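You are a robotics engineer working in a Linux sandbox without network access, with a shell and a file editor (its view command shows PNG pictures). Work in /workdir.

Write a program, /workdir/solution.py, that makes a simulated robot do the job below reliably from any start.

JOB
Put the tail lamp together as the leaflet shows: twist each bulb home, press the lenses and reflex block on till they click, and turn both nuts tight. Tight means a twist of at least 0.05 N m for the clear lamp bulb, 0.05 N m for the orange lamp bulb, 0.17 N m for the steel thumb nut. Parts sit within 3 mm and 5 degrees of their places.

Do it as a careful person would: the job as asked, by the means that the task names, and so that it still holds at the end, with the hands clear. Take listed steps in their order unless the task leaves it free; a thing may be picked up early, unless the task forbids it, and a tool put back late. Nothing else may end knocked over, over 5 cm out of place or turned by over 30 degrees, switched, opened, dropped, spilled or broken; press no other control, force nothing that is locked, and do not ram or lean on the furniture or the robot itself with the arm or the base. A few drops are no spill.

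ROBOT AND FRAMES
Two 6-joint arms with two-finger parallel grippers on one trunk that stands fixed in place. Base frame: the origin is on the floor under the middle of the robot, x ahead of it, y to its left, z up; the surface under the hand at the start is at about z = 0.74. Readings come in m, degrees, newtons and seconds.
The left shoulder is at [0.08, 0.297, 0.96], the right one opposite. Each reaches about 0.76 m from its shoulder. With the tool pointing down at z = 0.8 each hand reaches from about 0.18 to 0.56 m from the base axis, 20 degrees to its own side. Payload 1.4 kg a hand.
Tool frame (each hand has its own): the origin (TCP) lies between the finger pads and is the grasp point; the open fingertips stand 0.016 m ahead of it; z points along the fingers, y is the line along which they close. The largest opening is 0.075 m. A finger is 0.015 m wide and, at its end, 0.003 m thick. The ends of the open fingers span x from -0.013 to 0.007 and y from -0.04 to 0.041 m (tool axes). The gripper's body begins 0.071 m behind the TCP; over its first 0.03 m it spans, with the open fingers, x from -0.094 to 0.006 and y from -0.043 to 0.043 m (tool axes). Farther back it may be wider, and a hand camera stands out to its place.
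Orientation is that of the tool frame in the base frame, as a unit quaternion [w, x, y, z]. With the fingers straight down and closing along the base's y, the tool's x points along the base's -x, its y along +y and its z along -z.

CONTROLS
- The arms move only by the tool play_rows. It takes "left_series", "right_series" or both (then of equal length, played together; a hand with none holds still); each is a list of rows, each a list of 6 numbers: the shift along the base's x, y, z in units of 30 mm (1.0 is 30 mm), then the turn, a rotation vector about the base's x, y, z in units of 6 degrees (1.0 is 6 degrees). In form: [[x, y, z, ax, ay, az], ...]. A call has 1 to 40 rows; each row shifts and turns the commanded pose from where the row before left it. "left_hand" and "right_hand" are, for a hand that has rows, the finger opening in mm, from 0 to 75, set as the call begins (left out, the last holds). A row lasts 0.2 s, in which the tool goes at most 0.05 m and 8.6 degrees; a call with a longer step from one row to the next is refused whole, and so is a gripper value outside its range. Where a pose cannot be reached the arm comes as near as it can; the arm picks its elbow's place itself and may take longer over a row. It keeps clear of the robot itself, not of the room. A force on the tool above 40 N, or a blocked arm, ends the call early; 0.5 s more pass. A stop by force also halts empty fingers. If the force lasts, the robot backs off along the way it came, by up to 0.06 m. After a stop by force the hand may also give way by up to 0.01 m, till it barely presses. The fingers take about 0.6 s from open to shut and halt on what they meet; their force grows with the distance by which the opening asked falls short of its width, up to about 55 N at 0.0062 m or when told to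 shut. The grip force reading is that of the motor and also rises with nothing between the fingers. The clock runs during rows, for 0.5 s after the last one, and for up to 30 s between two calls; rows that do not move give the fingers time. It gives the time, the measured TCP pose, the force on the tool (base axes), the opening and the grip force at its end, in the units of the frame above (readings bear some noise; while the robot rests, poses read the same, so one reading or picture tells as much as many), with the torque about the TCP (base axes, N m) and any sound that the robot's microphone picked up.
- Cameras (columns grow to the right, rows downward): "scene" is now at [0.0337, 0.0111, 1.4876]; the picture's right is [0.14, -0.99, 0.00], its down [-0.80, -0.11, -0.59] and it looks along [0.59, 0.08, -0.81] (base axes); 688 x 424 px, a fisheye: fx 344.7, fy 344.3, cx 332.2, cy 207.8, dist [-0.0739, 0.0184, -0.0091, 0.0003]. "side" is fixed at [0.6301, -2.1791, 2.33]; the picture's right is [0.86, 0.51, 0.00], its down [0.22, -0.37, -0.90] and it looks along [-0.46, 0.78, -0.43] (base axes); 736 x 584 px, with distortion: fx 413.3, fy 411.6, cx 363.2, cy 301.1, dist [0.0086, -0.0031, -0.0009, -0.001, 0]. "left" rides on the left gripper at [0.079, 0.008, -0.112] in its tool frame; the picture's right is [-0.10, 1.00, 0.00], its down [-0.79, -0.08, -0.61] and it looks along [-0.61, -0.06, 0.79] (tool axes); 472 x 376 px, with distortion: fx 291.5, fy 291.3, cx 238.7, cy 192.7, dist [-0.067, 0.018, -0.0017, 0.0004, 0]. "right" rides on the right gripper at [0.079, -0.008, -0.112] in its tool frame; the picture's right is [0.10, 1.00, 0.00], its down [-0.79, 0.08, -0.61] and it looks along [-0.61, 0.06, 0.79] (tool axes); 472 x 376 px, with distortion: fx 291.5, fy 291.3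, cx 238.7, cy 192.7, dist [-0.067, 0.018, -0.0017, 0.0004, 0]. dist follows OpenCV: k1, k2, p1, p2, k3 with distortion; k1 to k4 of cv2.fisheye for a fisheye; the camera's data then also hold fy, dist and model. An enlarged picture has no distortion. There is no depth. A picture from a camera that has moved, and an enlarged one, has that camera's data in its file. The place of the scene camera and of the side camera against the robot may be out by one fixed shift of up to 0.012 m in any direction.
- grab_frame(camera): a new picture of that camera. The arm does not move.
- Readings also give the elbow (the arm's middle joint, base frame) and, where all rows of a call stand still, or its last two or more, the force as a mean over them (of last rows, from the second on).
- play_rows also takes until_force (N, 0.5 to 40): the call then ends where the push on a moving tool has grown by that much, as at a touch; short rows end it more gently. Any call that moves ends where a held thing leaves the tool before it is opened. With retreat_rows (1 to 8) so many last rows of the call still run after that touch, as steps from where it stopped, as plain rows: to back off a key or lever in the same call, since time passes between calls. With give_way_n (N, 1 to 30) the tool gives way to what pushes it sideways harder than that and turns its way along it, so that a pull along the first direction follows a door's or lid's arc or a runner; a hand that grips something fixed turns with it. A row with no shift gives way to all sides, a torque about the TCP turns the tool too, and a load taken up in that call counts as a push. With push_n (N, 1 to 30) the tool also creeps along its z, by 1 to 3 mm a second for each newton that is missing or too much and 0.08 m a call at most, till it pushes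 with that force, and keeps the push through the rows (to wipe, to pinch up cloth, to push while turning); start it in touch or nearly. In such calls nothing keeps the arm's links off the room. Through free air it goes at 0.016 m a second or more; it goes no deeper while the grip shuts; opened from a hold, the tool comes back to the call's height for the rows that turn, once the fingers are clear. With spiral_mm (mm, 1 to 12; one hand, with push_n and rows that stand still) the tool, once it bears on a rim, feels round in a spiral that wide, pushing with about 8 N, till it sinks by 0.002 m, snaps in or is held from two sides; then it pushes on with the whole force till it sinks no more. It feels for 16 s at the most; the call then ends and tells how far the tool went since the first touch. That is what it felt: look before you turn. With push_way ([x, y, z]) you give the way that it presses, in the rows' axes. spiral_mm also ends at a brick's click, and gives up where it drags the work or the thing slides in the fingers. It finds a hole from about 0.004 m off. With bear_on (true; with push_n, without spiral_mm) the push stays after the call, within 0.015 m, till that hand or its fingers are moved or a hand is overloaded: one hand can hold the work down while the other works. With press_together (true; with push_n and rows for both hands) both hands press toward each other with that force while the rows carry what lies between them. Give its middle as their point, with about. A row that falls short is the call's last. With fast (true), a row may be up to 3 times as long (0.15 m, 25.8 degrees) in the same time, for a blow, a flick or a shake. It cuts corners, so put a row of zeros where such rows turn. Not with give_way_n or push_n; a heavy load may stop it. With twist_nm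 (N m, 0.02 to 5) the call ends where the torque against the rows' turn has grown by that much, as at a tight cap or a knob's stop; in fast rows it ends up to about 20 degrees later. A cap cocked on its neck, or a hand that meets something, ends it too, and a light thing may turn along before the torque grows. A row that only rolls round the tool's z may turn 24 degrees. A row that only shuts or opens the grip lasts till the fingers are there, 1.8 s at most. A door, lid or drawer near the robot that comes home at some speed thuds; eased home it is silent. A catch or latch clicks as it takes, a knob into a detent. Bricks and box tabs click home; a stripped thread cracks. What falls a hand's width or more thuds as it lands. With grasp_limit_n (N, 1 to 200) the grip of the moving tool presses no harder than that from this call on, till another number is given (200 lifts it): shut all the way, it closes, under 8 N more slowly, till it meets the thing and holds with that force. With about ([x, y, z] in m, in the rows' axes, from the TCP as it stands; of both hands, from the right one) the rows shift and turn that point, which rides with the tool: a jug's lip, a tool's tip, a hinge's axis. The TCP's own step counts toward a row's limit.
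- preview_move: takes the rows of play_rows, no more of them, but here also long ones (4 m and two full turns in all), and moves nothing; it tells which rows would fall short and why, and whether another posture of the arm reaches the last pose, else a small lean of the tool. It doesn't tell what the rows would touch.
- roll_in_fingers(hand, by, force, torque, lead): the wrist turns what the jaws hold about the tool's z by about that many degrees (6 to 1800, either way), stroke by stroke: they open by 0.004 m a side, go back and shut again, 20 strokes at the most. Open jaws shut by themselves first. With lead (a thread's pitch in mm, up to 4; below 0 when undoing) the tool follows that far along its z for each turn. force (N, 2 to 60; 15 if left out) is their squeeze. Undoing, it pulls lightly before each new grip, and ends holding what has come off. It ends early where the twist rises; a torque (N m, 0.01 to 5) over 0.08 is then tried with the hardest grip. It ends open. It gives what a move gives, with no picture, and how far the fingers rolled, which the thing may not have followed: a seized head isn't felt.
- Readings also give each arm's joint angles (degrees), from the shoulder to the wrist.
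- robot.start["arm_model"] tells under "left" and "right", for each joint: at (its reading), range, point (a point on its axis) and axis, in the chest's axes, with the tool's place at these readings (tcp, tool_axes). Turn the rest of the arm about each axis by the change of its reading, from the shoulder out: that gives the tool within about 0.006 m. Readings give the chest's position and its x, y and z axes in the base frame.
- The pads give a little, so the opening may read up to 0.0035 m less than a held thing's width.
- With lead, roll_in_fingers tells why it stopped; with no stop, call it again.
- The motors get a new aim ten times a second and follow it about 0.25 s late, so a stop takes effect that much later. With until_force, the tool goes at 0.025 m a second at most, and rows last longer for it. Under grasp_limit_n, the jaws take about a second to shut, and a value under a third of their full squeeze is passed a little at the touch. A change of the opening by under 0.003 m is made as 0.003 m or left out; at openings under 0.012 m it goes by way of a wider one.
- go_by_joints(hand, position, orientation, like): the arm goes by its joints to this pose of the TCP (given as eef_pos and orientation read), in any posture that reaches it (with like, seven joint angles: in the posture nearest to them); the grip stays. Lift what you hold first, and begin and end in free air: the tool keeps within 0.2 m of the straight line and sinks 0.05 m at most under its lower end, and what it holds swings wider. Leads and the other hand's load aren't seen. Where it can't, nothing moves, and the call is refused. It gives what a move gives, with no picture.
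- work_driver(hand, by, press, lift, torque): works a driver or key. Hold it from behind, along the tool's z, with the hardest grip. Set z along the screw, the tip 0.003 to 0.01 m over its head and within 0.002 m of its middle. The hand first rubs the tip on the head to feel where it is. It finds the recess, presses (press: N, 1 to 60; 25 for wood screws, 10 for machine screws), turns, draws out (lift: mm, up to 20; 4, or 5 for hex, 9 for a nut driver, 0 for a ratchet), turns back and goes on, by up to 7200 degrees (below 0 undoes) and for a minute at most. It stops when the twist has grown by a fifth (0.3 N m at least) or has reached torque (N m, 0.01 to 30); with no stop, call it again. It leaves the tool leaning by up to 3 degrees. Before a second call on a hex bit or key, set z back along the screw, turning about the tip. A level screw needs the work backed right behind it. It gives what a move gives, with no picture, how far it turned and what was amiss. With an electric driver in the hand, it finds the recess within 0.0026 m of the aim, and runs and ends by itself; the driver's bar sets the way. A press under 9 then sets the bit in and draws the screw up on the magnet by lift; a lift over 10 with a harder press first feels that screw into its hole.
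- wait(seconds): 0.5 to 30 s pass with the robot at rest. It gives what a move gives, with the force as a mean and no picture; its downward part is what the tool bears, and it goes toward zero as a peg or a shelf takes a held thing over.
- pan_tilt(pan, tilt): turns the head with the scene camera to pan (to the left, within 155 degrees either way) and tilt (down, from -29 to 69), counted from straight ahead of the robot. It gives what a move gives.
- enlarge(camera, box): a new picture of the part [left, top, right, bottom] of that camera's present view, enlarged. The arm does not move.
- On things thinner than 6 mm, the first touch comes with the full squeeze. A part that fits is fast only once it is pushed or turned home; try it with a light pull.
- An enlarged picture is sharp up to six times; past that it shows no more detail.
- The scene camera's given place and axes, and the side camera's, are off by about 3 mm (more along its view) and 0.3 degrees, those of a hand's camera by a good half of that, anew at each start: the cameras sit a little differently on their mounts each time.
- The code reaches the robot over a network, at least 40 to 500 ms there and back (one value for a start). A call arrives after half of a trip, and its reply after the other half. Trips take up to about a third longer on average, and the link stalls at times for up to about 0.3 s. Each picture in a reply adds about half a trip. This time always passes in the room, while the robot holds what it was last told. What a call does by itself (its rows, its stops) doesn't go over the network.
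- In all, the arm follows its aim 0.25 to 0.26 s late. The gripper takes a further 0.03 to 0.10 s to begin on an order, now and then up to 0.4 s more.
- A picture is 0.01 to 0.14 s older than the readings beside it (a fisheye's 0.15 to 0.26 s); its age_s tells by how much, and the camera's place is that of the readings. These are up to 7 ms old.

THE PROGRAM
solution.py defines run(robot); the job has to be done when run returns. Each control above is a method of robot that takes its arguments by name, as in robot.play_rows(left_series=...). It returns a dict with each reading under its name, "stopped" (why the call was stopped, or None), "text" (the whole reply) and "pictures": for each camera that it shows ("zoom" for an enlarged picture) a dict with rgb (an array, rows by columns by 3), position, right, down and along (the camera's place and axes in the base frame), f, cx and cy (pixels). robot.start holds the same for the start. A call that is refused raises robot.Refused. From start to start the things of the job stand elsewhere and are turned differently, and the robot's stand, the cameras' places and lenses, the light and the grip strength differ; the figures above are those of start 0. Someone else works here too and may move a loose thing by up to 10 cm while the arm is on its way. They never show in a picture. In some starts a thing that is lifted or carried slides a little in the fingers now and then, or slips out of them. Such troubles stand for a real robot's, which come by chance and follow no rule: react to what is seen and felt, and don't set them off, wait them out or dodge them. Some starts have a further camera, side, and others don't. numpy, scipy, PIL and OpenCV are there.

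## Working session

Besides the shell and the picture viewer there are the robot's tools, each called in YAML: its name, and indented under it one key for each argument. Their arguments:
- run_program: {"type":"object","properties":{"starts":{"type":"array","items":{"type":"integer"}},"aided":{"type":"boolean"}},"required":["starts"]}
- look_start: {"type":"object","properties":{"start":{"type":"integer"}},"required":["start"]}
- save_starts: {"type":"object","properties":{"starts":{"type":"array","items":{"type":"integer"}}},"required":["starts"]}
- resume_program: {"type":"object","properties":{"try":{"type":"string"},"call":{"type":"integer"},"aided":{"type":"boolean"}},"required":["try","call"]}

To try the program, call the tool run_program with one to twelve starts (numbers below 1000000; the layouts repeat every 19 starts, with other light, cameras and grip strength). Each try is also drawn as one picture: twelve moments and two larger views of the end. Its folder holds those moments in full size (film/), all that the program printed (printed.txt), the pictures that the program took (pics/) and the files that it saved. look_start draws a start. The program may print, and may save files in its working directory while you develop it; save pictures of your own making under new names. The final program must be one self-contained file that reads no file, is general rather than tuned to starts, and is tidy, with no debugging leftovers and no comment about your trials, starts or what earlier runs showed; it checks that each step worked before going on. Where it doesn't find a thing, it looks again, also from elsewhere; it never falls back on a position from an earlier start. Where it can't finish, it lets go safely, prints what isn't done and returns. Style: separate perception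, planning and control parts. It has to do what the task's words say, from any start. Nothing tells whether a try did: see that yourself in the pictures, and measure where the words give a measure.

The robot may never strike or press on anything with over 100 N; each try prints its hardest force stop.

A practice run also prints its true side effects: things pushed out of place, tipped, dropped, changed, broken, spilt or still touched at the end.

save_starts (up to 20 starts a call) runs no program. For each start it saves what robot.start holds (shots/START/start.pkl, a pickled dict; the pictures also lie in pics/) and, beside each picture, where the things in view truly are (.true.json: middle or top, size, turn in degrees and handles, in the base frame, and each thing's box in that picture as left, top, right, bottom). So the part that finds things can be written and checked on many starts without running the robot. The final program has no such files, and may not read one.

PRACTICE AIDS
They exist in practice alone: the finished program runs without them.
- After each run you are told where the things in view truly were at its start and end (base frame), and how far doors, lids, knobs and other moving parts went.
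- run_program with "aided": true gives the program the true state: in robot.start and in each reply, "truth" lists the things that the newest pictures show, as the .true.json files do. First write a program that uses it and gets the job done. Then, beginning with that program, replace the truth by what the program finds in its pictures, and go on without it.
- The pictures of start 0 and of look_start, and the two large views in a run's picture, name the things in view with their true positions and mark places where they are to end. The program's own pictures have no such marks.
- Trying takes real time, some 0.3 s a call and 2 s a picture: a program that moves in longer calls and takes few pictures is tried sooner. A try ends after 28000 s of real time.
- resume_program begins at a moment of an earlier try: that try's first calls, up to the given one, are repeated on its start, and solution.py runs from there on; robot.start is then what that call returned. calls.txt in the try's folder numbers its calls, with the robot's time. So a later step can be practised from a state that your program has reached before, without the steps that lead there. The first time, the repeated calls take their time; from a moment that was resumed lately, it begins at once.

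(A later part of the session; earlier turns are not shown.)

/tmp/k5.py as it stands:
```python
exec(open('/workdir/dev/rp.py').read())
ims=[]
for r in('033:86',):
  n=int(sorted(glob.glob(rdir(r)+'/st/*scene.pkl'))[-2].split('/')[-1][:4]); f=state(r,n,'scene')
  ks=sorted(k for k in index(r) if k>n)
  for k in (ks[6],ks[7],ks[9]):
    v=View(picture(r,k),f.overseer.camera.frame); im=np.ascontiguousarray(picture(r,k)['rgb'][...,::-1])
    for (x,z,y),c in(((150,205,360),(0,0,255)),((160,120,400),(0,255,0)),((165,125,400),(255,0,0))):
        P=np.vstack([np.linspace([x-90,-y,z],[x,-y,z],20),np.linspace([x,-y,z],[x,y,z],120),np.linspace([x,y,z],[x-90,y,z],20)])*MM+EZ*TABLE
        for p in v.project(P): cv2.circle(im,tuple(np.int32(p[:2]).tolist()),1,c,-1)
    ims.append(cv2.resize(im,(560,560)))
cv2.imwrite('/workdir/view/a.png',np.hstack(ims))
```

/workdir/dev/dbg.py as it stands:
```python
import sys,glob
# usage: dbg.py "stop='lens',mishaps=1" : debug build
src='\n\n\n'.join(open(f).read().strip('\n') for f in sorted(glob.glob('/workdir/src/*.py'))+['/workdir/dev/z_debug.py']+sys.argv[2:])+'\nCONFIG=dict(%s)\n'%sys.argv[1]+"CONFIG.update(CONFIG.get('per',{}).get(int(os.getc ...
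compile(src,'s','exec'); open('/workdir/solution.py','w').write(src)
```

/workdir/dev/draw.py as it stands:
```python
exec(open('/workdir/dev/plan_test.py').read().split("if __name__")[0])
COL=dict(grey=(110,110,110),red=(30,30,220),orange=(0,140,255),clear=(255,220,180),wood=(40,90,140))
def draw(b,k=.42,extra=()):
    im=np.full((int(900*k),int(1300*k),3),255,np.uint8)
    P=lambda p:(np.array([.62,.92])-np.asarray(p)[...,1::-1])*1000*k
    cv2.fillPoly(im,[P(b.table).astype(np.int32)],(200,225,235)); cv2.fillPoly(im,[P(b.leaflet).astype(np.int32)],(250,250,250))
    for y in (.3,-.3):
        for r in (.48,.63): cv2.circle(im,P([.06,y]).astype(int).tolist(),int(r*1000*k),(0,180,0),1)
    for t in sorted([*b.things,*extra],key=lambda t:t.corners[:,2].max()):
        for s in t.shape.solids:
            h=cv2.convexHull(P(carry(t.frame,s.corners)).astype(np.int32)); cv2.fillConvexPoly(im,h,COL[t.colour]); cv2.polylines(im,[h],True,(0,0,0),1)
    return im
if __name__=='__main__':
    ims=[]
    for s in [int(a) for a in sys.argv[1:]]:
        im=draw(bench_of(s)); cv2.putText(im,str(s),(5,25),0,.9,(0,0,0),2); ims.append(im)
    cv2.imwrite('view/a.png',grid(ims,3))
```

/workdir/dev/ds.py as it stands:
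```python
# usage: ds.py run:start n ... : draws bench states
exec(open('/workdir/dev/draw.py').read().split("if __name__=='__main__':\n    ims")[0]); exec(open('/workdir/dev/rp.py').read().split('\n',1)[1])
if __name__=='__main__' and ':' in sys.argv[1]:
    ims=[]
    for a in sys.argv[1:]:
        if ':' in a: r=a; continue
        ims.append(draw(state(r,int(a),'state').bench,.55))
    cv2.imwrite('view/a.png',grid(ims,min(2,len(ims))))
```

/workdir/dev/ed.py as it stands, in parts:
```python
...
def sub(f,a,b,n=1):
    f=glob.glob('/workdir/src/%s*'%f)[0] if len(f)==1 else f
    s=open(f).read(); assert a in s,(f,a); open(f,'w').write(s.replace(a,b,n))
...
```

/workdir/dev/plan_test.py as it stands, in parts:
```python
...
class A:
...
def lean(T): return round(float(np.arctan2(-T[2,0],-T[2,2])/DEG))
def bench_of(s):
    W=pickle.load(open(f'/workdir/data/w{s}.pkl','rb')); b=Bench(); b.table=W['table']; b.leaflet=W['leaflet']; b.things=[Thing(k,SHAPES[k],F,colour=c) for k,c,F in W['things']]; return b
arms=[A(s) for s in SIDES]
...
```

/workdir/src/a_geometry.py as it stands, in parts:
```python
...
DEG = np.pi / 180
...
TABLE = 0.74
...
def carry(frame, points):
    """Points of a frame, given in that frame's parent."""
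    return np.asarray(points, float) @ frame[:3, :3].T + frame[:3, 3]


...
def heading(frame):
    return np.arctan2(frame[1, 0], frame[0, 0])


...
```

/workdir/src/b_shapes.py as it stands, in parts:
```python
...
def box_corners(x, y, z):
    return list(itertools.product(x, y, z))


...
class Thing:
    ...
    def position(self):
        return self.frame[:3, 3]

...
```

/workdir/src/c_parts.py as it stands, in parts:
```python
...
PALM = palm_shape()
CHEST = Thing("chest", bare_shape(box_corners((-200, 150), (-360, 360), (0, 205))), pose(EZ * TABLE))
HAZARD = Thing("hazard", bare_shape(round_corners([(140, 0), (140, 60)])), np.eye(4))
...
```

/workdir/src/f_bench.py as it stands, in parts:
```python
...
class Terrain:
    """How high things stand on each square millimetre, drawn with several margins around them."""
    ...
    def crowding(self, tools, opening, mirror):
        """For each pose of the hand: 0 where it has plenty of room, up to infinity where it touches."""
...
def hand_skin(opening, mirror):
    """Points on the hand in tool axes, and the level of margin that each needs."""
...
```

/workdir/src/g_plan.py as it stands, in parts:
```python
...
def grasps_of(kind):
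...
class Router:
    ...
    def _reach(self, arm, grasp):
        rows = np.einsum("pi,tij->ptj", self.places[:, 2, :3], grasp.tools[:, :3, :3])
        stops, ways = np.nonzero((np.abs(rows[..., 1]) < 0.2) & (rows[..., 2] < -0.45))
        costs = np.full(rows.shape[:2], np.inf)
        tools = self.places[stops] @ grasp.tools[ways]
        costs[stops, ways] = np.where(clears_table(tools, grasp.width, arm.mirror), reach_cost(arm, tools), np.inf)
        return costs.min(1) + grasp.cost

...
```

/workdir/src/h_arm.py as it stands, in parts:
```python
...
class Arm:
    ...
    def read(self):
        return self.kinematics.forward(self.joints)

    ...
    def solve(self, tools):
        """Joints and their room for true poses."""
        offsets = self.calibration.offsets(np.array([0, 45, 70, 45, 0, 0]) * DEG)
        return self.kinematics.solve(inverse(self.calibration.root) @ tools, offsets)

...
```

```bash
cd /workdir && cat src/d_vision.py
```

```text
# =============================================================================
# Perception: pictures, and laying the shapes' edges onto them
# =============================================================================

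OPPONENTS = np.array([[1 / 3, 1 / 3, 1 / 3], [0.6, -0.6, 0.0], [0.4, 0.4, -0.8]], np.float32)
PLAIN_EDGE = 0.02       # the contrast at which an edge is as likely as not
EDGE_NOISE = 1.5        # pixels, for each point of an edge


class View:
    """A picture without distortion, and the pose of its camera (axes: right, down, along)."""

    def __init__(self, picture, frame):
        self.rgb, self.frame = picture["rgb"], frame
        self.focal, self.centre = picture["f"], np.array([picture["cx"], picture["cy"]])
        self.size = np.array(self.rgb.shape[1::-1])
        self.smooth = cv2.GaussianBlur(self.rgb.astype(np.float32), (0, 0), 0.7)

    @property
    def eye(self):
        return self.frame[:3, 3]

    def project(self, points):
        local = carry(inverse(self.frame), points)
        depth = np.maximum(local[..., 2], 1e-4)
        return self.centre + self.focal * local[..., :2] / depth[..., None], depth

    def contains(self, pixels, border=3):
        return np.all((pixels > border) & (pixels < self.size - 1 - border), axis=-1)

    def may_show(self, thing):
        pixel, depth = self.project(thing.middle)
        return depth < thing.shape.radius or self.contains(pixel, -1.5 * self.focal * thing.shape.radius / depth)

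    def colours(self, pixels):
        return cv2.remap(self.smooth, pixels.astype(np.float32), None, cv2.INTER_LINEAR,
                         borderMode=cv2.BORDER_REPLICATE)

    def contrast(self, pixels, normals, reach):
        """Edge strength at whole steps from -reach to reach along each normal."""
        lines = pixels[:, None] + np.arange(-reach - 1, reach + 2)[:, None] * normals[:, None]
        along = normals[:, None, ::-1] * [1.3, -1.3]
        colour = (self.colours(lines - along) + self.colours(lines) + self.colours(lines + along)) / 3
        slope = (colour[:, 2:] - colour[:, :-2]) @ OPPONENTS.T / 2
        level = cv2.blur(colour.mean(-1), (15, 1))[:, 1:-1]
        return np.linalg.norm(slope, axis=-1) / (level + 30)


class Outline:
    """The edge points that some things, each carried by a motion, should show in a view."""

    def __init__(self, view, things, screens=(), motions=None, spacing=3.0):
        self.view, self.things, self.motions = view, things, motions or [np.eye(4)] * len(things)
        placed = [thing.at(motion @ thing.frame) for thing, motion in zip(things, self.motions)]
        rows = [np.zeros((0, 8))]
        for index, thing in enumerate(placed):
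            if not view.may_show(thing):
                continue
            points, normals, weights, lengths = thing.shape.contours(carry(inverse(thing.frame), view.eye))
            points, normals = carry(thing.frame, points), normals @ thing.frame[:3, :3].T
            pixels, depth = view.project(points)
            steps = np.cumsum(np.minimum(lengths * view.focal / depth / spacing, 1))
            keep = (np.diff(np.floor(steps), prepend=0) > 0) & view.contains(pixels) & (depth > 0.03)
            row = np.column_stack([points, normals, weights, np.full(len(points), index)])[keep]
            rows.append(row[~thing.hides(view.eye, row[:, :3], -0.8 * MM)])
        rows = np.vstack(rows)
        for index, thing in enumerate([*placed, *screens]):
            rows = rows[~thing.hides(view.eye, rows[:, :3], thing.swell, among=rows[:, 7] != index)]
        self.points, self.planes, self.weights = rows[:, :3], rows[:, 3:6], rows[:, 6]
        self.owners = rows[:, 7].astype(int)
        flat = self.planes @ view.frame[:3, :2]
        self.normals = flat / np.linalg.norm(flat, axis=1, keepdims=True)
        self.scale = view.focal / view.project(self.points)[1] / np.linalg.norm(flat, axis=1)

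    def jacobian(self, pivot):
        """Pixels that each point moves across its edge for a small shift and turn about the pivot."""
        return np.hstack([self.planes, np.cross(self.points - pivot, self.planes)]) * self.scale[:, None]

    def contrast(self, reach, motions=None):
        """Edge strength across each point, with the things carried by other motions if these are given."""
        points = self.points
        if motions:
            steps = np.array([new @ inverse(old) for new, old in zip(motions, self.motions)])[self.owners]
            points = np.einsum("nij,nj->ni", steps[:, :3, :3], points) + steps[:, :3, 3]
        return self.view.contrast(self.view.project(points)[0], self.normals, reach)


def spread(shift, angle, axes=None):
    """Covariance of a pose from the deviations of its shift and turn, along these axes."""
    basis = np.kron(np.eye(2), np.eye(3) if axes is None else axes)
    return basis @ np.diag(np.r_[np.ones(3) * shift, np.ones(3) * angle] ** 2) @ basis.T


def small_motion(step, pivot):
    return shifted(turned(np.eye(4), step[3:], pivot), step[:3])


def edge_peaks(contrast):
    """How sure an edge is at each inner step of the profiles (0 to 1), and its exact place."""
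    before, here, after = contrast[:, :-2], contrast[:, 1:-1], contrast[:, 2:]
    sure = np.where((here >= before) & (here > after), here ** 2 / (here ** 2 + PLAIN_EDGE ** 2), 0)
    reach = here.shape[1] // 2
    fraction = 0.5 * (after - before) / np.maximum(2 * here - before - after, 1e-6)
    return sure, np.arange(-reach, reach + 1) + np.clip(fraction, -0.5, 0.5)


class Leeway:
    """How some things may lie otherwise than thought: the covariance of their common motion about a pivot.

    A fit leaves the motion that it found in state, in deviations of that covariance."""

    def __init__(self, things, pivot, covariance):
        values, vectors = np.linalg.eigh(covariance)
        free = values > 1e-12
        self.things, self.pivot = things, np.array(pivot)
        self.root = vectors[:, free] * np.sqrt(values[free])
        self.state = np.zeros(free.sum())

    @property
    def motion(self):
        return small_motion(self.root @ self.state, self.pivot)

    @property
    def surprise(self):
        return np.linalg.norm(self.state)

    def jacobian(self, outline):
        moved = np.array([thing in self.things for thing in outline.things])
        return outline.jacobian(self.pivot) * moved[outline.owners, None]

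    def apply(self):
        for thing in self.things:
            thing.frame = self.motion @ thing.frame


def sliding(things, shift, angle):
    """Leeway of things that stay level."""
    return Leeway(things, things[0].middle, spread([shift, shift, 0], [0, 0, angle]))


@dataclass
class Fit:
    information: np.ndarray     # what the picture tells about the motion of the first leeway
    matched: dict               # for each thing, the weight of the edge points found
    expected: dict              # and of those looked for

    def sought(self, things=None):
        return sum(self.expected.get(thing, 0) for thing in things or self.expected)

    def support(self, things=None):
        return sum(self.matched.get(thing, 0) for thing in things or self.expected) / (self.sought(things) + 2)


def coarse_step(outline, leeway):
    """The best of many motions within a leeway."""
    moves, count = leeway.jacobian(outline) @ leeway.root, len(leeway.state)
    some = np.flatnonzero(moves.any(1))
    if len(some) < 8:
        return np.zeros(count)
    some = some[::len(some) // 300 + 1]
    moves, weights = moves[some].astype(np.float32), outline.weights[some] / outline.weights[some].sum()
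    reach = int(np.clip(3 * np.percentile(np.linalg.norm(moves, axis=1), 80) + 3, 5, 70))
    sure = edge_peaks(outline.contrast(reach + 1)[some])[0] ** 2
    sizes, modes = np.linalg.eigh(moves.T @ (moves * weights[:, None]))
    sizes = np.sqrt(np.maximum(sizes, 1e-6))
    random = np.random.default_rng(0)
    best, width, starts = np.zeros((1, count)), 1.3 * sizes.max(), np.arange(len(moves)) * sure.shape[1]
    while True:
        blur = max(width / 4, 1.0)
        kernel = np.exp(-0.5 * (np.arange(-int(3 * blur), int(3 * blur) + 1) / blur) ** 2)
        padded = np.pad(sure, ((0, 0), (len(kernel) // 2,) * 2))
        soft = np.max([padded[:, i:i + sure.shape[1]] * k for i, k in enumerate(kernel)], axis=0)
        soft[:, [0, -1]] = 0
        noise = random.normal(size=(250 * count, count)) * np.minimum(width / sizes, 1.3 if len(best) == 1 else 0.5)
        tries = np.vstack([best, best[random.integers(len(best), size=len(noise))] + noise @ modes.T])
        columns = np.clip(tries.astype(np.float32) @ moves.T + reach + 0.5, 0, 2 * reach).astype(np.int32)
        score = soft.ravel()[columns + starts] @ weights - 0.004 * np.sum(tries ** 2, 1)
        best = tries[np.argsort(-score)[:25]]
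        if width < 2:
            return best[0]
        width /= 2


def align(view, things, screens, leeways, searches=1):
    """Uses the leeways to lay the things' edges onto those in the view; screens only hide.

    The first few leeways are searched widely, one after the other; the rest only follow near edges."""
    def motions():
        found = [(leeway.things, leeway.motion) for leeway in leeways]
        return [functools.reduce(np.matmul, [motion for moved, motion in found if thing in moved], np.eye(4))
                for thing in things]

    outline = Outline(view, things, screens, motions())
    for leeway in leeways[:searches]:
        leeway.state = leeway.state + coarse_step(outline, leeway)
        outline = Outline(view, things, screens, motions())
    if len(outline.points) < 8:
        return Fit(np.zeros((6, 6)), {}, {})
    moves = np.hstack([leeway.jacobian(outline) @ leeway.root for leeway in leeways])
    ends = np.cumsum([len(leeway.state) for leeway in leeways])
    rows = np.arange(len(moves))
    for width in (3.0, 2.2, 1.6, 1.2, 0.9, 0.9, 0.9):
        contrast = outline.contrast(8, motions())
        sure, places = edge_peaks(contrast)
        choice = (sure * np.sqrt(contrast[:, 1:-1]) * np.exp(-0.5 * (places / (1.3 * width)) ** 2)).argmax(1)
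        sure, offsets = sure[rows, choice], places[rows, choice]
        state, change = np.concatenate([leeway.state for leeway in leeways]), np.zeros(ends[-1])
        for _ in range(3):
            trust = outline.weights * sure * np.exp(-0.5 * ((offsets - moves @ change) / width) ** 2) / EDGE_NOISE ** 2
            change = np.linalg.solve(moves.T @ (moves * trust[:, None]) + np.eye(ends[-1]),
                                     moves.T @ (trust * offsets) - state)
        for leeway, part in zip(leeways, np.split(state + change, ends[:-1])):
            leeway.state = part

    first, others = (part * np.sqrt(trust)[:, None] for part in (leeways[0].jacobian(outline), moves[:, ends[0]:]))
    shared = others.T @ first
    information = first.T @ first - shared.T @ np.linalg.solve(others.T @ others + np.eye(len(shared)), shared)
    found = outline.weights * np.minimum(sure / 0.4, 1) ** 2 * (np.abs(offsets - moves @ change) < 1.3)
    return Fit(information, *(dict(zip(things, np.bincount(outline.owners, weights, len(things))))
                              for weights in (found, outline.weights)))
```

```bash
cd /workdir && sed -i 's/in v.project(P):/in v.project(P)[0]:/' /tmp/k5.py && python /tmp/k5.py && echo ok
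```

```text
ok
```

View /workdir/view/a.png

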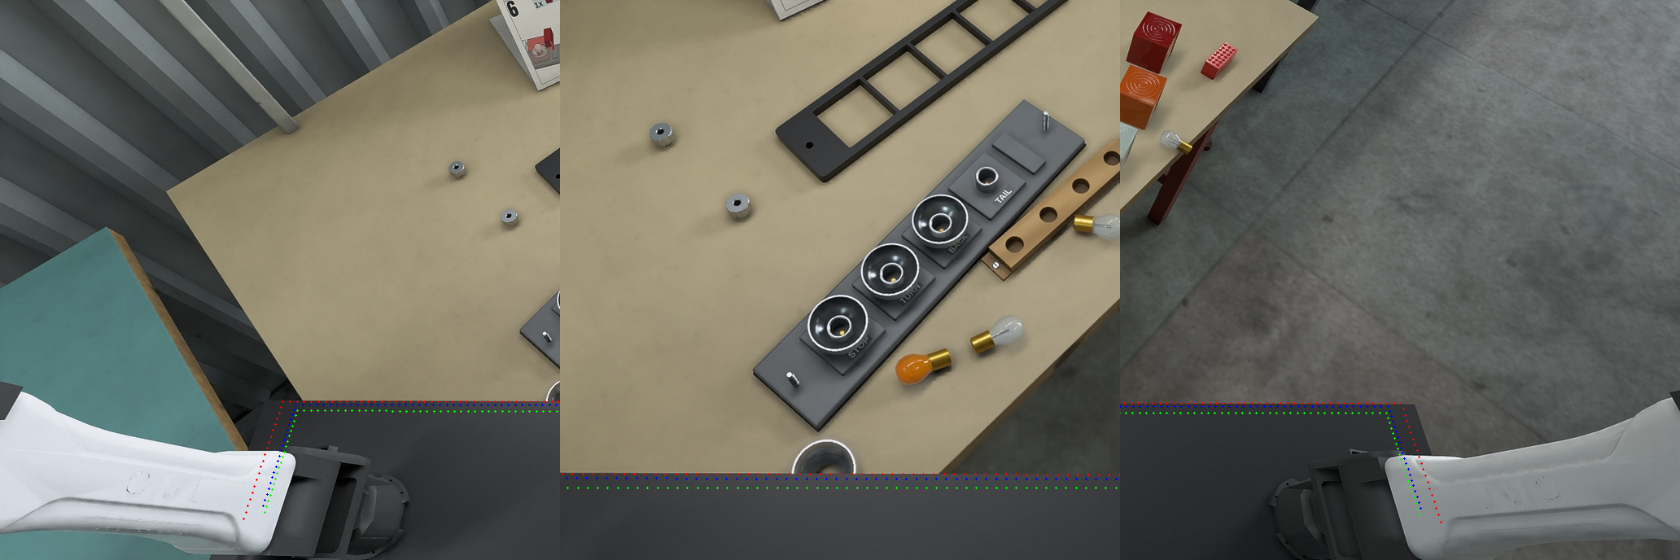

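```bash
cd /workdir && cat dev/ed.py && python - <<'E'
exec(open('dev/ed.py').read())
sub('c','box_corners((-200, 150), (-360, 360), (0, 205))','box_corners((-200, 170), (-430, 430), (0, 130))')
E
python dev/plan_test.py 10 v; python dev/ds.py 033:86 276 && echo ok
```

```text
import glob
def sub(f,a,b,n=1):
    f=glob.glob('/workdir/src/%s*'%f)[0] if len(f)==1 else f
    s=open(f).read(); assert a in s,(f,a); open(f,'w').write(s.replace(a,b,n))
def span(f,a,b,new):
    f=glob.glob('/workdir/src/%s*'%f)[0] if len(f)==1 else f
    s=open(f).read(); i=s.index(a); j=s.index(b,i+1) if b else len(s); open(f,'w').write(s[:i]+new+s[j:])
10 88s/16 23 |re L0>0t L0>0t MOVE-plate220 L0>0(2) L0>0(2) L5>5(2) L-5>-5(4) |bu L40>-40(3) |bu R40>-40(4) R-35>45(4) R30>30t L40>-40(3) |le R30>30(3) R35>35t L0>0(2) |le R60>60t L0>0(2) NONE(TAIL lens[0.79, -0.15]) |bl DRAG60 R45>45t L10>10(9) |ri L10>10t R40>40(3) |nu L-5>-5(2) L25>25(2)
ok
```

View /workdir/view/a.png

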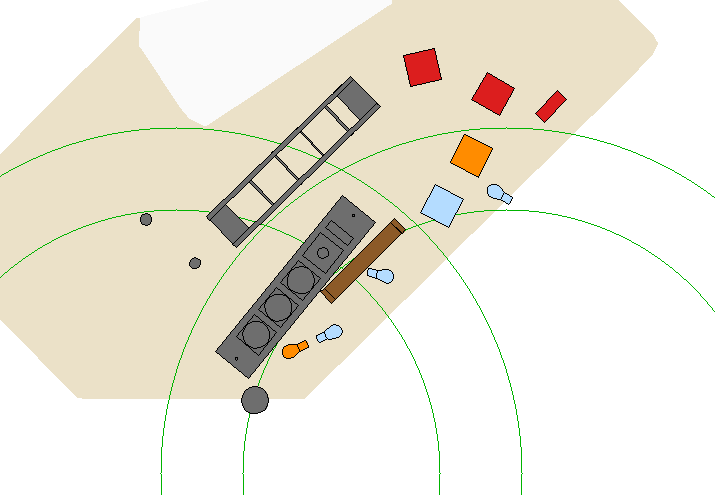

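```bash
cd /workdir && cat > /tmp/l.py <<'E'
import sys; sys.argv=['x']
__name__='x'
exec(open('/workdir/dev/plan_test.py').read())
b=bench_of(10); t=max((t for t in b.things if t.kind=='lens'),key=lambda t:t.position[0]); print(t.position,heading(t.frame)/DEG)
b.things=[x for x in b.things if x is t or x.kind in('rim','rack','plate','block')]
T=Terrain(b,[t]); A=arms[1]
for g in grasps_of('lens'):
    tools=t.frame@g.tools; q,room=A.solve(tools); up=tools.copy(); up[:,2,3]+=.07; r2=A.solve(up)[1]; i=room.argmax()
    if room[i]>-12*DEG and lean(tools[i])>55: print(lean(tools[i]),(g.tools[i][:3,3]*1e3).round(),'room %.1f %.1f'%(room[i]/DEG,r2[i]/DEG),(q[i]/DEG).round(),T.crowding(tools[i:i+1],.072,-1),'low %.0f'%((carry(tools[i],hand_skin(.072,-1)[0])[:,2].min()-TABLE)*1e3))
E
sed -i "s/^__name__='x'/exec(open('\/workdir\/dev\/plan_test.py').read().split('V=')[0])/; /^exec(open('\/workdir\/dev\/plan_test.py').read())$/d" /tmp/l.py; python /tmp/l.py; cat exp/drag1.py | head -40
```

```text
[ 0.8 -0.1  0.7] 12.72345091103577
68 [-7.  0. 48.] room -10.6 -10.1 [11. 95. 14.  4.  1. -1.] [inf] low -2
68 [-7.  0. 57.] room -10.2 -10.4 [11. 94. 14.  5.  1. -1.] [0.] low 7
68 [-7.  0. 64.] room -10.0 -10.7 [11. 93. 14.  5.  1. -1.] [0.] low 14
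60 [-25.   0.  58.] room -11.1 -13.5 [11. 90. 14. 16.  1. -1.] [0.] low 30
65 [-25.   0.  57.] room 1.8 0.8 [11. 81. 37. -3.  1. -1.] [0.] low 15
68 [-25.   0.  56.] room 5.0 4.9 [ 11.  79.  44. -11.   1.  -1.] [0.] low 6
60 [-31.   0.  62.] room -2.8 -10.4 [11. 83. 28.  9.  1. -1.] [0.] low 34
65 [-31.   0.  61.] room 4.8 3.7 [11. 78. 43. -6.  1. -1.] [0.] low 19
68 [-31.   0.  60.] room 7.4 7.1 [ 11.  76.  49. -13.   1.  -1.] [0.] low 10
def _hook(bench, arm, thing, over):
    terrain = Terrain(bench, [thing])
    handle = (0, 0, GLASS_MIDDLE*MM) if thing.kind == 'bulb' else thing.shape.middle
    point = np.r_[carry(thing.frame, handle)[:2], thing.corners[:, 2].max()]
    way = unit((point - arm.kinematics.root) * [1, 1, 0]); point = point + way*over
    postures = list(itertools.product((0, -8, 8), range(60, 76, 2), (-90, -70, -50, -40, 40, 50, 70, 90)))
    spots = [FINGERTIP - EY * np.sign(roll) * (WIDEST / 2 + 2.5 * MM) for _, _, roll in postures]
    tools = np.array([leaning(point, np.arctan2(way[1], way[0]) + aside * DEG, lean * DEG) @ pose(rotation=turn(EZ * roll * DEG)) @ pose(-spot) for (aside, lean, roll), spot in zip(postures, spots)])
    slope = np.array([-t[2,:3] @ unit([0, .27*np.sign(p[2]), 1]) for t, p in zip(tools, postures)])
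    cost = .3*reach_cost(arm, tools) + .3*terrain.crowding(tools, WIDEST, arm.mirror) - 20*slope
    b = cost.argmin(); log('hook', postures[b], 'slope %.0f' % (np.arcsin(slope[b])/DEG), cost[b])
    return Drag(0, thing, arm, inverse(thing.frame) @ tools[b], spots[b], -way*25*MM)
def _cant(hand, thing, lean, roll):
    arm = hand.arm
    handle = (0, 0, GLASS_MIDDLE*MM) if thing.kind == 'bulb' else thing.shape.middle
    point = carry(thing.frame, handle); way = unit((point - arm.kinematics.root) * [1, 1, 0])
    opening = {'nut': 31, 'bulb': 33}[thing.kind]*MM
    tool = leaning(point, np.arctan2(way[1], way[0]), lean*DEG) @ pose(rotation=turn(EZ*roll*DEG)) @ pose(-PAD)
    low = carry(tool, hand_skin(opening, arm.mirror)[0])[:, 2].min() - TABLE
    up = EZ - tool[:3,1]*tool[2,1]; tool = shifted(tool, up/up[2]*(0.5*MM-low))
    log('cant', lean, roll, 'raise %.1f' % (-low*1e3), 'room %.1f' % (arm.solve(tool)[1]/DEG), arm.solve(tool)[0]/DEG)
    take = inverse(thing.frame) @ tool
    hand.travel(shifted(tool, EZ*40*MM), opening); hand.eye.locate(thing)
    hand.close_in(thing, take, np.array([28, 26, 24]) * MM, 2 * MM)
    hand.close_in(thing, take, np.array([1, 0, 0]) * MM, 1.2 * MM)
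    arm.set_fingers(0, 12); log('opening %.1f' % (arm.opening*1e3)); hand.eye.view(); log(truth(thing))
    arm.creep(shifted(arm.tool, -way*25*MM + EZ*MM)); hand.eye.view(); log(truth(thing))
    arm.set_fingers(opening); arm.rise(35*MM); hand.bench.forget(thing)
def _fetch(self, seats):
    for kind, how, *a in CONFIG['plan']:
        self.park(); self.overseer.take_stock()
        far = lambda t: min(np.linalg.norm((t.middle - arm.kinematics.root)[:2]) for arm in self.arms)
        thing = max((t for t in self.bench.things if t.kind == kind), key=far)
        arm = min(self.arms, key=lambda arm: np.linalg.norm(thing.middle - arm.kinematics.root))
        log('TRY', kind, how, a, thing.middle*1e3, 'far %.0f' % (far(thing)*1e3), 'head %.0f' % (heading(thing.frame @ pose(rotation=turn(-EY*np.pi/2)))/DEG))
        hand = self.hand_of(arm)
        try:
            if how == 'hook': hand.drag(_hook(self.bench, arm, thing, a[0]*MM))
            elif how == 'cant': _cant(hand, thing, *a)
        except Mishap as m: log('MISHAP', m); hand.withdraw()
```

```bash
cd /workdir && python - <<'E'
exec(open('dev/ed.py').read())
sub('g','(rows[..., 2] < -0.45)','(rows[..., 2] < -0.35)')
E
time dev/pt
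```

```text
Still running in the background as job /tmp/bash_jobs.1000/c9063686100f (pid 8551).
```

```bash
cd /workdir && cat src/e_survey.py
```

```text
# =============================================================================
# Perception: finding things on the table
# =============================================================================

# Kind and colour of all there is to find, the plainest first.
INVENTORY = ([("plate", "grey"), ("rim", "grey"), ("lens", "red"), ("lens", "red"), ("lens", "orange"),
              ("block", "red"), ("lens", "clear")] + [("reflector", "grey")] * 4
             + [("rack", "wood"), ("bulb", "orange")] + [("bulb", "clear")] * 3 + [("nut", "grey")] * 2)

# How each kind can lie, the usual way first: its tilt about its y axis, and the headings to try, in degrees.
LIES = {"plate": [(0, range(0, 360, 3))], "rim": [(0, range(0, 360, 3))], "rack": [(0, range(0, 180, 4))],
        "lens": [(0, range(0, 90, 6))], "block": [(0, range(0, 180, 8))],
        "reflector": [(0, [0])], "bulb": [(BULB_TILT, range(0, 360, 12))],
        "nut": [(0, [0]), (90, range(0, 360, 20)), (180, [0])]}

SURE = 0.52      # the score from which on a thing counts as seen


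def turns_of(tilt, headings):
    return [turn(EZ * angle * DEG) @ turn(EY * tilt * DEG) for angle in headings]


def settled(thing):
    """The pose in which a part comes to rest on the table if it is let go of as it is."""
    rotation, slant = thing.frame[:3, :3], angle_between(thing.frame[:3, 2], EZ)
    fall = min((tilt * DEG - slant for tilt, _ in LIES[thing.kind]), key=abs)
    return resting(thing.shape, turn(unit(np.cross(EZ, rotation[:, 2])) * fall) @ rotation, thing.middle)


def ramp(values, low, high):
    return np.clip((values - low) / (high - low), 0, 1)


def disc(radius):
    return cv2.getStructuringElement(cv2.MORPH_ELLIPSE, (2 * int(radius) + 1,) * 2)


class Chart(View):
    """Pictures from one eye, joined into a view straight down on which a pixel is a millimetre of table."""

    DIRECTIONS = 8

    def __init__(self, views, low, high):
        eye, axes = views[0].eye, np.array([-EY, -EX, -EZ]).T
        size = tuple(np.round(np.subtract(high, low) / MM).astype(int)[::-1])
        focal, centre = (eye[2] - TABLE) / MM, ((high - eye[:2]) / MM)[::-1]
        total = np.zeros((*size[::-1], 4), np.float32)
        for view in views:
            to_chart, to_view = (np.array([[f, 0, c[0]], [0, f, c[1]], [0, 0, 1]])
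                                 for f, c in ((focal, centre), (view.focal, view.centre)))
            weight = np.outer(*(ramp(np.minimum(np.arange(n), np.arange(n)[::-1]), 0, 40) for n in view.size[::-1]))
            weight = weight * (view.focal / focal) ** 4
            total += cv2.warpPerspective(np.dstack([view.rgb * weight[..., None], weight]).astype(np.float32),
                                         to_chart @ axes.T @ view.frame[:3, :3] @ np.linalg.inv(to_view), size)
        super().__init__({"rgb": total[..., :3] / (total[..., 3:] + 1e-12), "f": focal, "cx": centre[0],
                          "cy": centre[1]}, pose(eye, axes))
        self.tints = self._tints()

    def _tints(self):
        """How well each pixel has each colour, judged against the table's own."""
        logs = np.log(cv2.GaussianBlur(self.rgb, (0, 0), 1.2) + 6)
        red, blue, light = logs[..., 0] - logs[..., 1], logs[..., 2] - logs[..., 1], logs[..., 1]
        tan = ((red - blue > 0.12) & (red > -0.06) & (red < 0.25) & (light > np.log(80)))[::5, ::5]
        red, blue, light = (layer - (np.median(layer[::5, ::5][tan]) if tan.any() else 0)
                            for layer in (red, blue, light))
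        grey = ramp(blue - red, 0.05, 0.14) * (red < 0.03) * (light > -2.6)
        return {"table": (np.abs(red) < 0.05) & (np.abs(blue) < 0.07) & (light > -0.9), "grey": grey,
                "clear": grey * ramp(light, -0.8, -0.5), "pale": grey * (light > -0.25),
                "red": ramp(red, 0.2, 0.4) * (blue > -0.22 * red),
                "orange": ramp(red, 0.2, 0.33) * (blue < -0.22 * red),
                "brass": ramp(-blue, 0.15, 0.4) * ramp(red + 0.3 * blue, 0.1, 0.0) * ramp(red, 0.4, 0.3),
                "wood": ramp(red - blue, 0.08, 0.18) * ramp(red - blue, 0.9, 0.6) * (blue < -0.03)}

    def on_table(self, pixels, height=0.0):
        """The places at some height over the table that these pixels show."""
        scale = (self.eye[2] - TABLE - height) / self.focal
        return self.eye[:2] + (self.centre - pixels)[..., ::-1] * scale

    def silhouette(self, things):
        mask = np.zeros(self.size[::-1], np.uint8)
        for thing in things:
            for solid in thing.shape.solids:
                pixels = self.project(carry(thing.frame, solid.corners))[0]
                cv2.fillConvexPoly(mask, cv2.convexHull(pixels.clip(-9999, 9999).round().astype(np.int32)), 1)
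        return mask

    def region(self, outline):
        """Mask of an outline on the table."""
        pixels = self.project(np.column_stack([outline, np.full(len(outline), TABLE)]))[0]
        return cv2.fillPoly(np.zeros(self.size[::-1], np.uint8), [pixels.round().astype(np.int32)], 1)

    def _largest_outline(self, mask):
        outlines = cv2.findContours(mask, cv2.RETR_EXTERNAL, cv2.CHAIN_APPROX_SIMPLE)[0]
        return self.on_table(cv2.convexHull(max(outlines, key=cv2.contourArea))[:, 0]) if outlines else None

    def table_outline(self):
        return self._largest_outline(cv2.morphologyEx(self.tints["table"].astype(np.uint8), cv2.MORPH_OPEN, disc(4)))

    def leaflet_outline(self, table):
        """The part of the table that the leaflet covers: a pale patch wider than any part."""
        pale = self.region(table) & (self.tints["pale"] > 0.5)
        pale = cv2.morphologyEx(cv2.morphologyEx(pale, cv2.MORPH_CLOSE, disc(3)), cv2.MORPH_OPEN, disc(4))
        covered = self.region(table) & ~cv2.morphologyEx(self.tints["table"].astype(np.uint8), cv2.MORPH_OPEN, disc(3))
        core = cv2.distanceTransform(covered, cv2.DIST_L2, 3) > 55
        near = cv2.distanceTransform((~(core & (pale > 0))).astype(np.uint8), cv2.DIST_L2, 3) < 85
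        return self._largest_outline(pale & near)

    def edges(self):
        """For each direction of the normal, how sure an edge is at or next to each pixel."""
        mixed = self.smooth @ OPPONENTS.T
        level = cv2.blur(mixed[..., 0], (15, 15)) + 30
        across, down = (cv2.Sobel(mixed, cv2.CV_32F, *order, scale=1 / 8) for order in ((1, 0), (0, 1)))
        xx, xy, yy = (np.einsum("ijk,ijk->ij", a, b) for a, b in ((across, across), (across, down), (down, down)))
        strength = np.hypot(xx - yy, 2 * xy) + 1e-9
        sure = strength / (strength + (1.5 * PLAIN_EDGE * level) ** 2)
        angles = np.arange(self.DIRECTIONS, dtype=np.float32) * 2 * np.pi / self.DIRECTIONS
        layers = (sure * ramp(((xx - yy) * np.cos(a) + 2 * xy * np.sin(a)) / strength, 0.4, 0.85) for a in angles)
        return [cv2.GaussianBlur(cv2.dilate(layer, disc(1)), (0, 0), 1.0) for layer in layers]


class Finder:
    """Looks for things in a chart, on the table and outside of what the known things cover."""

    BORDER = 300

    def __init__(self, chart, table, leaflet, known):
        self.chart, self.known = chart, list(known)
        self.area = chart.region(table) > (0 if leaflet is None else cv2.dilate(chart.region(leaflet), disc(3)))

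    def edges(self):
        return [np.pad(layer, self.BORDER) for layer in self.chart.edges]

    def find(self, kind, colour, hints=(), least=SURE):
        """The likeliest such thing, or None if it is less sure than the least; hints are further poses to try."""
        thing = Thing(kind, SHAPES[kind], np.eye(4), colour=colour)
        free = self.area & (cv2.dilate(self.chart.silhouette(self.known), disc(2)) == 0)
        tints = {name: np.pad(self.chart.tints[name] * free, self.BORDER) for name in {colour, "brass"}}
        for lie in LIES[kind]:
            guesses = [self._match(thing.at(frame), tints, reach)
                       for frame, reach in self._proposals(thing, turns_of(*lie), self.chart.tints[colour] * free)]
            frames = [frame for _, frame in sorted(guesses, key=lambda guess: -guess[0])[:5]]
            scores = {other: self.confirm([other]) for other in map(thing.at, [*frames, *hints])}
            if max(scores.values(), default=0) > least:
                return max(scores, key=scores.get)
        return None

    def _proposals(self, thing, turns, tint):
        """Poses near the blobs of the right colour and size, and how many pixels to search around each."""
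        small = cv2.resize(tint.astype(np.float32), None, fx=0.25, fy=0.25, interpolation=cv2.INTER_AREA)
        length, width = np.ptp(thing.shape.corners, axis=0)[:2] / MM / 4
        height = carry(resting(thing.shape, turns[0]), thing.shape.middle)[2] - TABLE
        if length > 3 * width:
            peaks = [(*self._peaks(small, self._stencil(thing.shape, rotation), 1)[0], rotation) for rotation in turns]
            peaks = sorted(peaks, key=lambda peak: -peak[0])[:10]
        else:
            stencil = np.pad(disc(np.sqrt(length * width) / 2), 4)
            peaks = [(*peak, rotation) for peak in self._peaks(small, stencil, 5) for rotation in turns]
        return [(resting(thing.shape, rotation, self.chart.on_table(pixel * 4 + 1.5, height)), int(14 + height / MM))
                for score, pixel, rotation in peaks if score > 0.12]

    @staticmethod
    def _stencil(shape, rotation):
        half = int(shape.radius / MM / 4) + 4
        stencil = np.zeros((2 * half + 1,) * 2, np.uint8)
        for solid in shape.solids:
            pixels = half - ((solid.corners - shape.middle) @ rotation.T)[:, 1::-1] / MM / 4
            cv2.fillConvexPoly(stencil, cv2.convexHull(pixels.round().astype(np.int32)), 1)
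        return stencil

    @staticmethod
    def _peaks(tint, stencil, count):
        """Where a colour best fills a stencil and leaves its surroundings free."""
        around = cv2.dilate(stencil, disc(4)) - cv2.dilate(stencil, disc(1))
        scores = cv2.filter2D(tint, -1, stencil / stencil.sum() - 0.8 * around / around.sum(),
                              borderType=cv2.BORDER_CONSTANT)
        peaks = []
        for _ in range(count):
            _, score, _, pixel = cv2.minMaxLoc(scores)
            peaks.append((score, np.array(pixel)))
            cv2.circle(scores, pixel, len(stencil) // 2 - 1, -1, -1)
        return peaks

    @staticmethod
    def _colour_spots(thing):
        """Points within a thing, by the colour that they should have."""
        spots = {}
        for index, solid in enumerate(thing.shape.solids):
            corners = solid.corners[::len(solid.corners) // 12 + 1]
            points = np.vstack([solid.middle + share * (corners - solid.middle) for share in (0.4, 0.8)])
            name = "brass" if (thing.kind, index) == ("bulb", 0) else thing.colour
            spots[name] = np.vstack([*spots.get(name, []), carry(thing.frame, points)])
        return spots

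    def _gather(self, layers, pixels, weights, reach):
        """The weighted mean of these layers at these pixels, for each common shift within reach."""
        total = np.zeros((2 * reach + 1,) * 2, np.float32)
        corners = (np.round(pixels).astype(int) + self.BORDER - reach).clip(0, self.chart.size + self.BORDER)
        for layer, (u, v), weight in zip(layers, corners.tolist(), weights):
            total += layer[v:v + 2 * reach + 1, u:u + 2 * reach + 1] * weight
        return total / max(sum(weights), 1)

    def _match(self, thing, tints, reach):
        """The best score of a thing shifted within reach, and its pose there."""
        outline = Outline(self.chart, [thing], spacing=max(thing.shape.radius / MM / 12, 4))
        ways = np.round(np.arctan2(*outline.normals.T[::-1]) / np.pi * Chart.DIRECTIONS).astype(int)
        score = self._gather([self.edges[way % Chart.DIRECTIONS] for way in ways],
                             self.chart.project(outline.points)[0], outline.weights.tolist(), reach)
        spots = self._colour_spots(thing)
        for name, points in spots.items():
            score += 0.4 / len(spots) * self._gather(itertools.repeat(tints[name]), self.chart.project(points)[0],
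                                                     [1] * len(points), reach)
        _, best, _, step = cv2.minMaxLoc(score)
        place = self.chart.on_table(self.chart.project(thing.middle)[0] + step - reach, thing.middle[2] - TABLE)
        return best, shifted(thing.frame, np.r_[place - thing.middle[:2], 0])

    def confirm(self, group):
        """Fits a group of things closely, and tells how sure it is that they are there."""
        first = group[0]
        ray = np.r_[unit(first.middle - self.chart.eye), 0, 0, 0]
        nearer = Leeway(group, first.middle, np.outer(ray, ray) * (10 * MM) ** 2)
        doubt = max(first.doubt, 2 * MM)
        slide = sliding(group, doubt, 2 * doubt / first.shape.radius)
        screens = [thing for thing in [CHEST, *self.known] if thing not in group]
        fit = align(self.chart, group, screens, [slide, nearer])
        if fit.support() > SURE:
            slide.apply()
        return fit.support() * (min(self.colour_share(first) / 0.45, 1) if len(group) == 1 else 1)

    def colour_share(self, thing):
        """How much of a thing has the right colour and is neither behind nor over another known thing."""
        others = [other for other in self.known if other is not thing and (other.kind, thing.kind) != ("rack", "bulb")]
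        shares = []
        for name, points in self._colour_spots(thing).items():
            u, v = np.clip(np.round(self.chart.project(points)[0]).astype(int), 0, self.chart.size - 1).T
            free, below = self.area[v, u], points * [1, 1, 0] + EZ * (TABLE + 2 * MM)
            for other in others:
                free &= ~(other.hides(self.chart.eye, points, 0) | other.hides(thing.middle + EZ, below, 0))
            in_view = max(np.mean(~CHEST.hides(self.chart.eye, points, 0)), 0.4)
            shares.append(np.mean(self.chart.tints[name][v, u] * free) / in_view)
        return min(shares)
```

```bash
cat /tmp/bash_jobs.1000/c9063686100f/stdout
```

```text
0 49s/14 18 |re.... |bu. |bu... |le.t. |le.t. |bl. |ri. |nu.~84.
1 54s/14 20 |re.... |but. |bu... |le.t. |le.t. |bl. |ri. |nu.~88t.
2 61s/13 20 |re.... |but. |bu..t. |le.. |le.t. |bl. |ri. |nu.~80 L50>50t.
3 68s/14 23 |re MOVE-block226 MOVE-plate37.... |bu R50>50t. |bu..t. |le. R45>45(11) |le. R50>50t. |bl. |rit R35>35(6) |nu.~80t.
4 57s/14 19 |re.... |bu L20>10tE. |bu... |le.t. |le.t. |bl. |ri. |nu.~80.
5 60s/13 20 |re.... |bu. |bu.t.t. |le.t. |le.t. |bl. |ri. |nu.~80.
6 50s/14 20 |re.... |bu. |bu.. R-30>50(6) |le.. |le.t. |bl. |ritt. |nu.~92 L50>50t.
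7 58s/14 20 |re.... |but. |bu..t. |le.t. |le.t. |bl. |ri. |nu.~84.
8 60s/12 20 |re MOVE-plate37.... |bu. |bu.t.t. |le. R45>45(10) |le.t L45>45(7) |bl. |ri R50>50(9) |nu..~76
9 56s/12 23 |re MOVE-lens94 MOVE-nut269 MOVE-plate37... L50>50(6) |bu R10>0tE. |bu..t. |le. R55>55(13) |le.t L55>55(7) |bl R35>35(7) |rit. |nu.~76.
10 120s/27 25 |rett MOVE-plate220.... |bu. |bu..t. |le.t. |le R65>65t. R68>68t. |bl DRAG60t L10>10(9) |rit. |nu..
11 108s/21 19 |re.... |but. |bu.. R0>10tE. |le.t. |le.. |bl. |ri. |nu..
12 58s/14 21 |re.... |but. |bu..t. |le.t. |le.t. |bl. |ri. |nu.~80t.
13 58s/14 17 |re...t. |bu R35>-45(6) |bu.. DRAG60 R50>-30(7) |le.. |le.. |bl. |ri. |nu..~80
14 54s/13 19 |re...t. |but. |bu. R35>-45(7)t. |le.. |le. R40>40(6) |bl R45>45(10) |ri. |nu..~84
15 81s/18 19 |re.... |bu. |bu.t.t. |le.. |le.. |blt. |ri. |nu..
16 71s/14 24 |re MOVE-lens177 MOVE-plate37.... |but. |bu.t. L40>10tE. |le. R55>55(11) |le.t L55>55(7) |bl. |rit. |nu.~76t.
17 68s/13 21 |re.... |bu R35>-45(6) |bu.t.t. |le.t. |le. R55>55t. |bl. |ri. |nu.~80 DRAG60t.
18 55s/14 18 |re.... |bu. |bu..t. |le.. |le.. |bl. |ri. |nu.t.
```

```bash
cd /workdir && python dev/dbg.py "mishaps=8,real=4500" && df -h /workdir | tail -1 && du -sh runs
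```

```text
/dev/vda        252G  8.5G   73G  11% /
6.4G	runs
```

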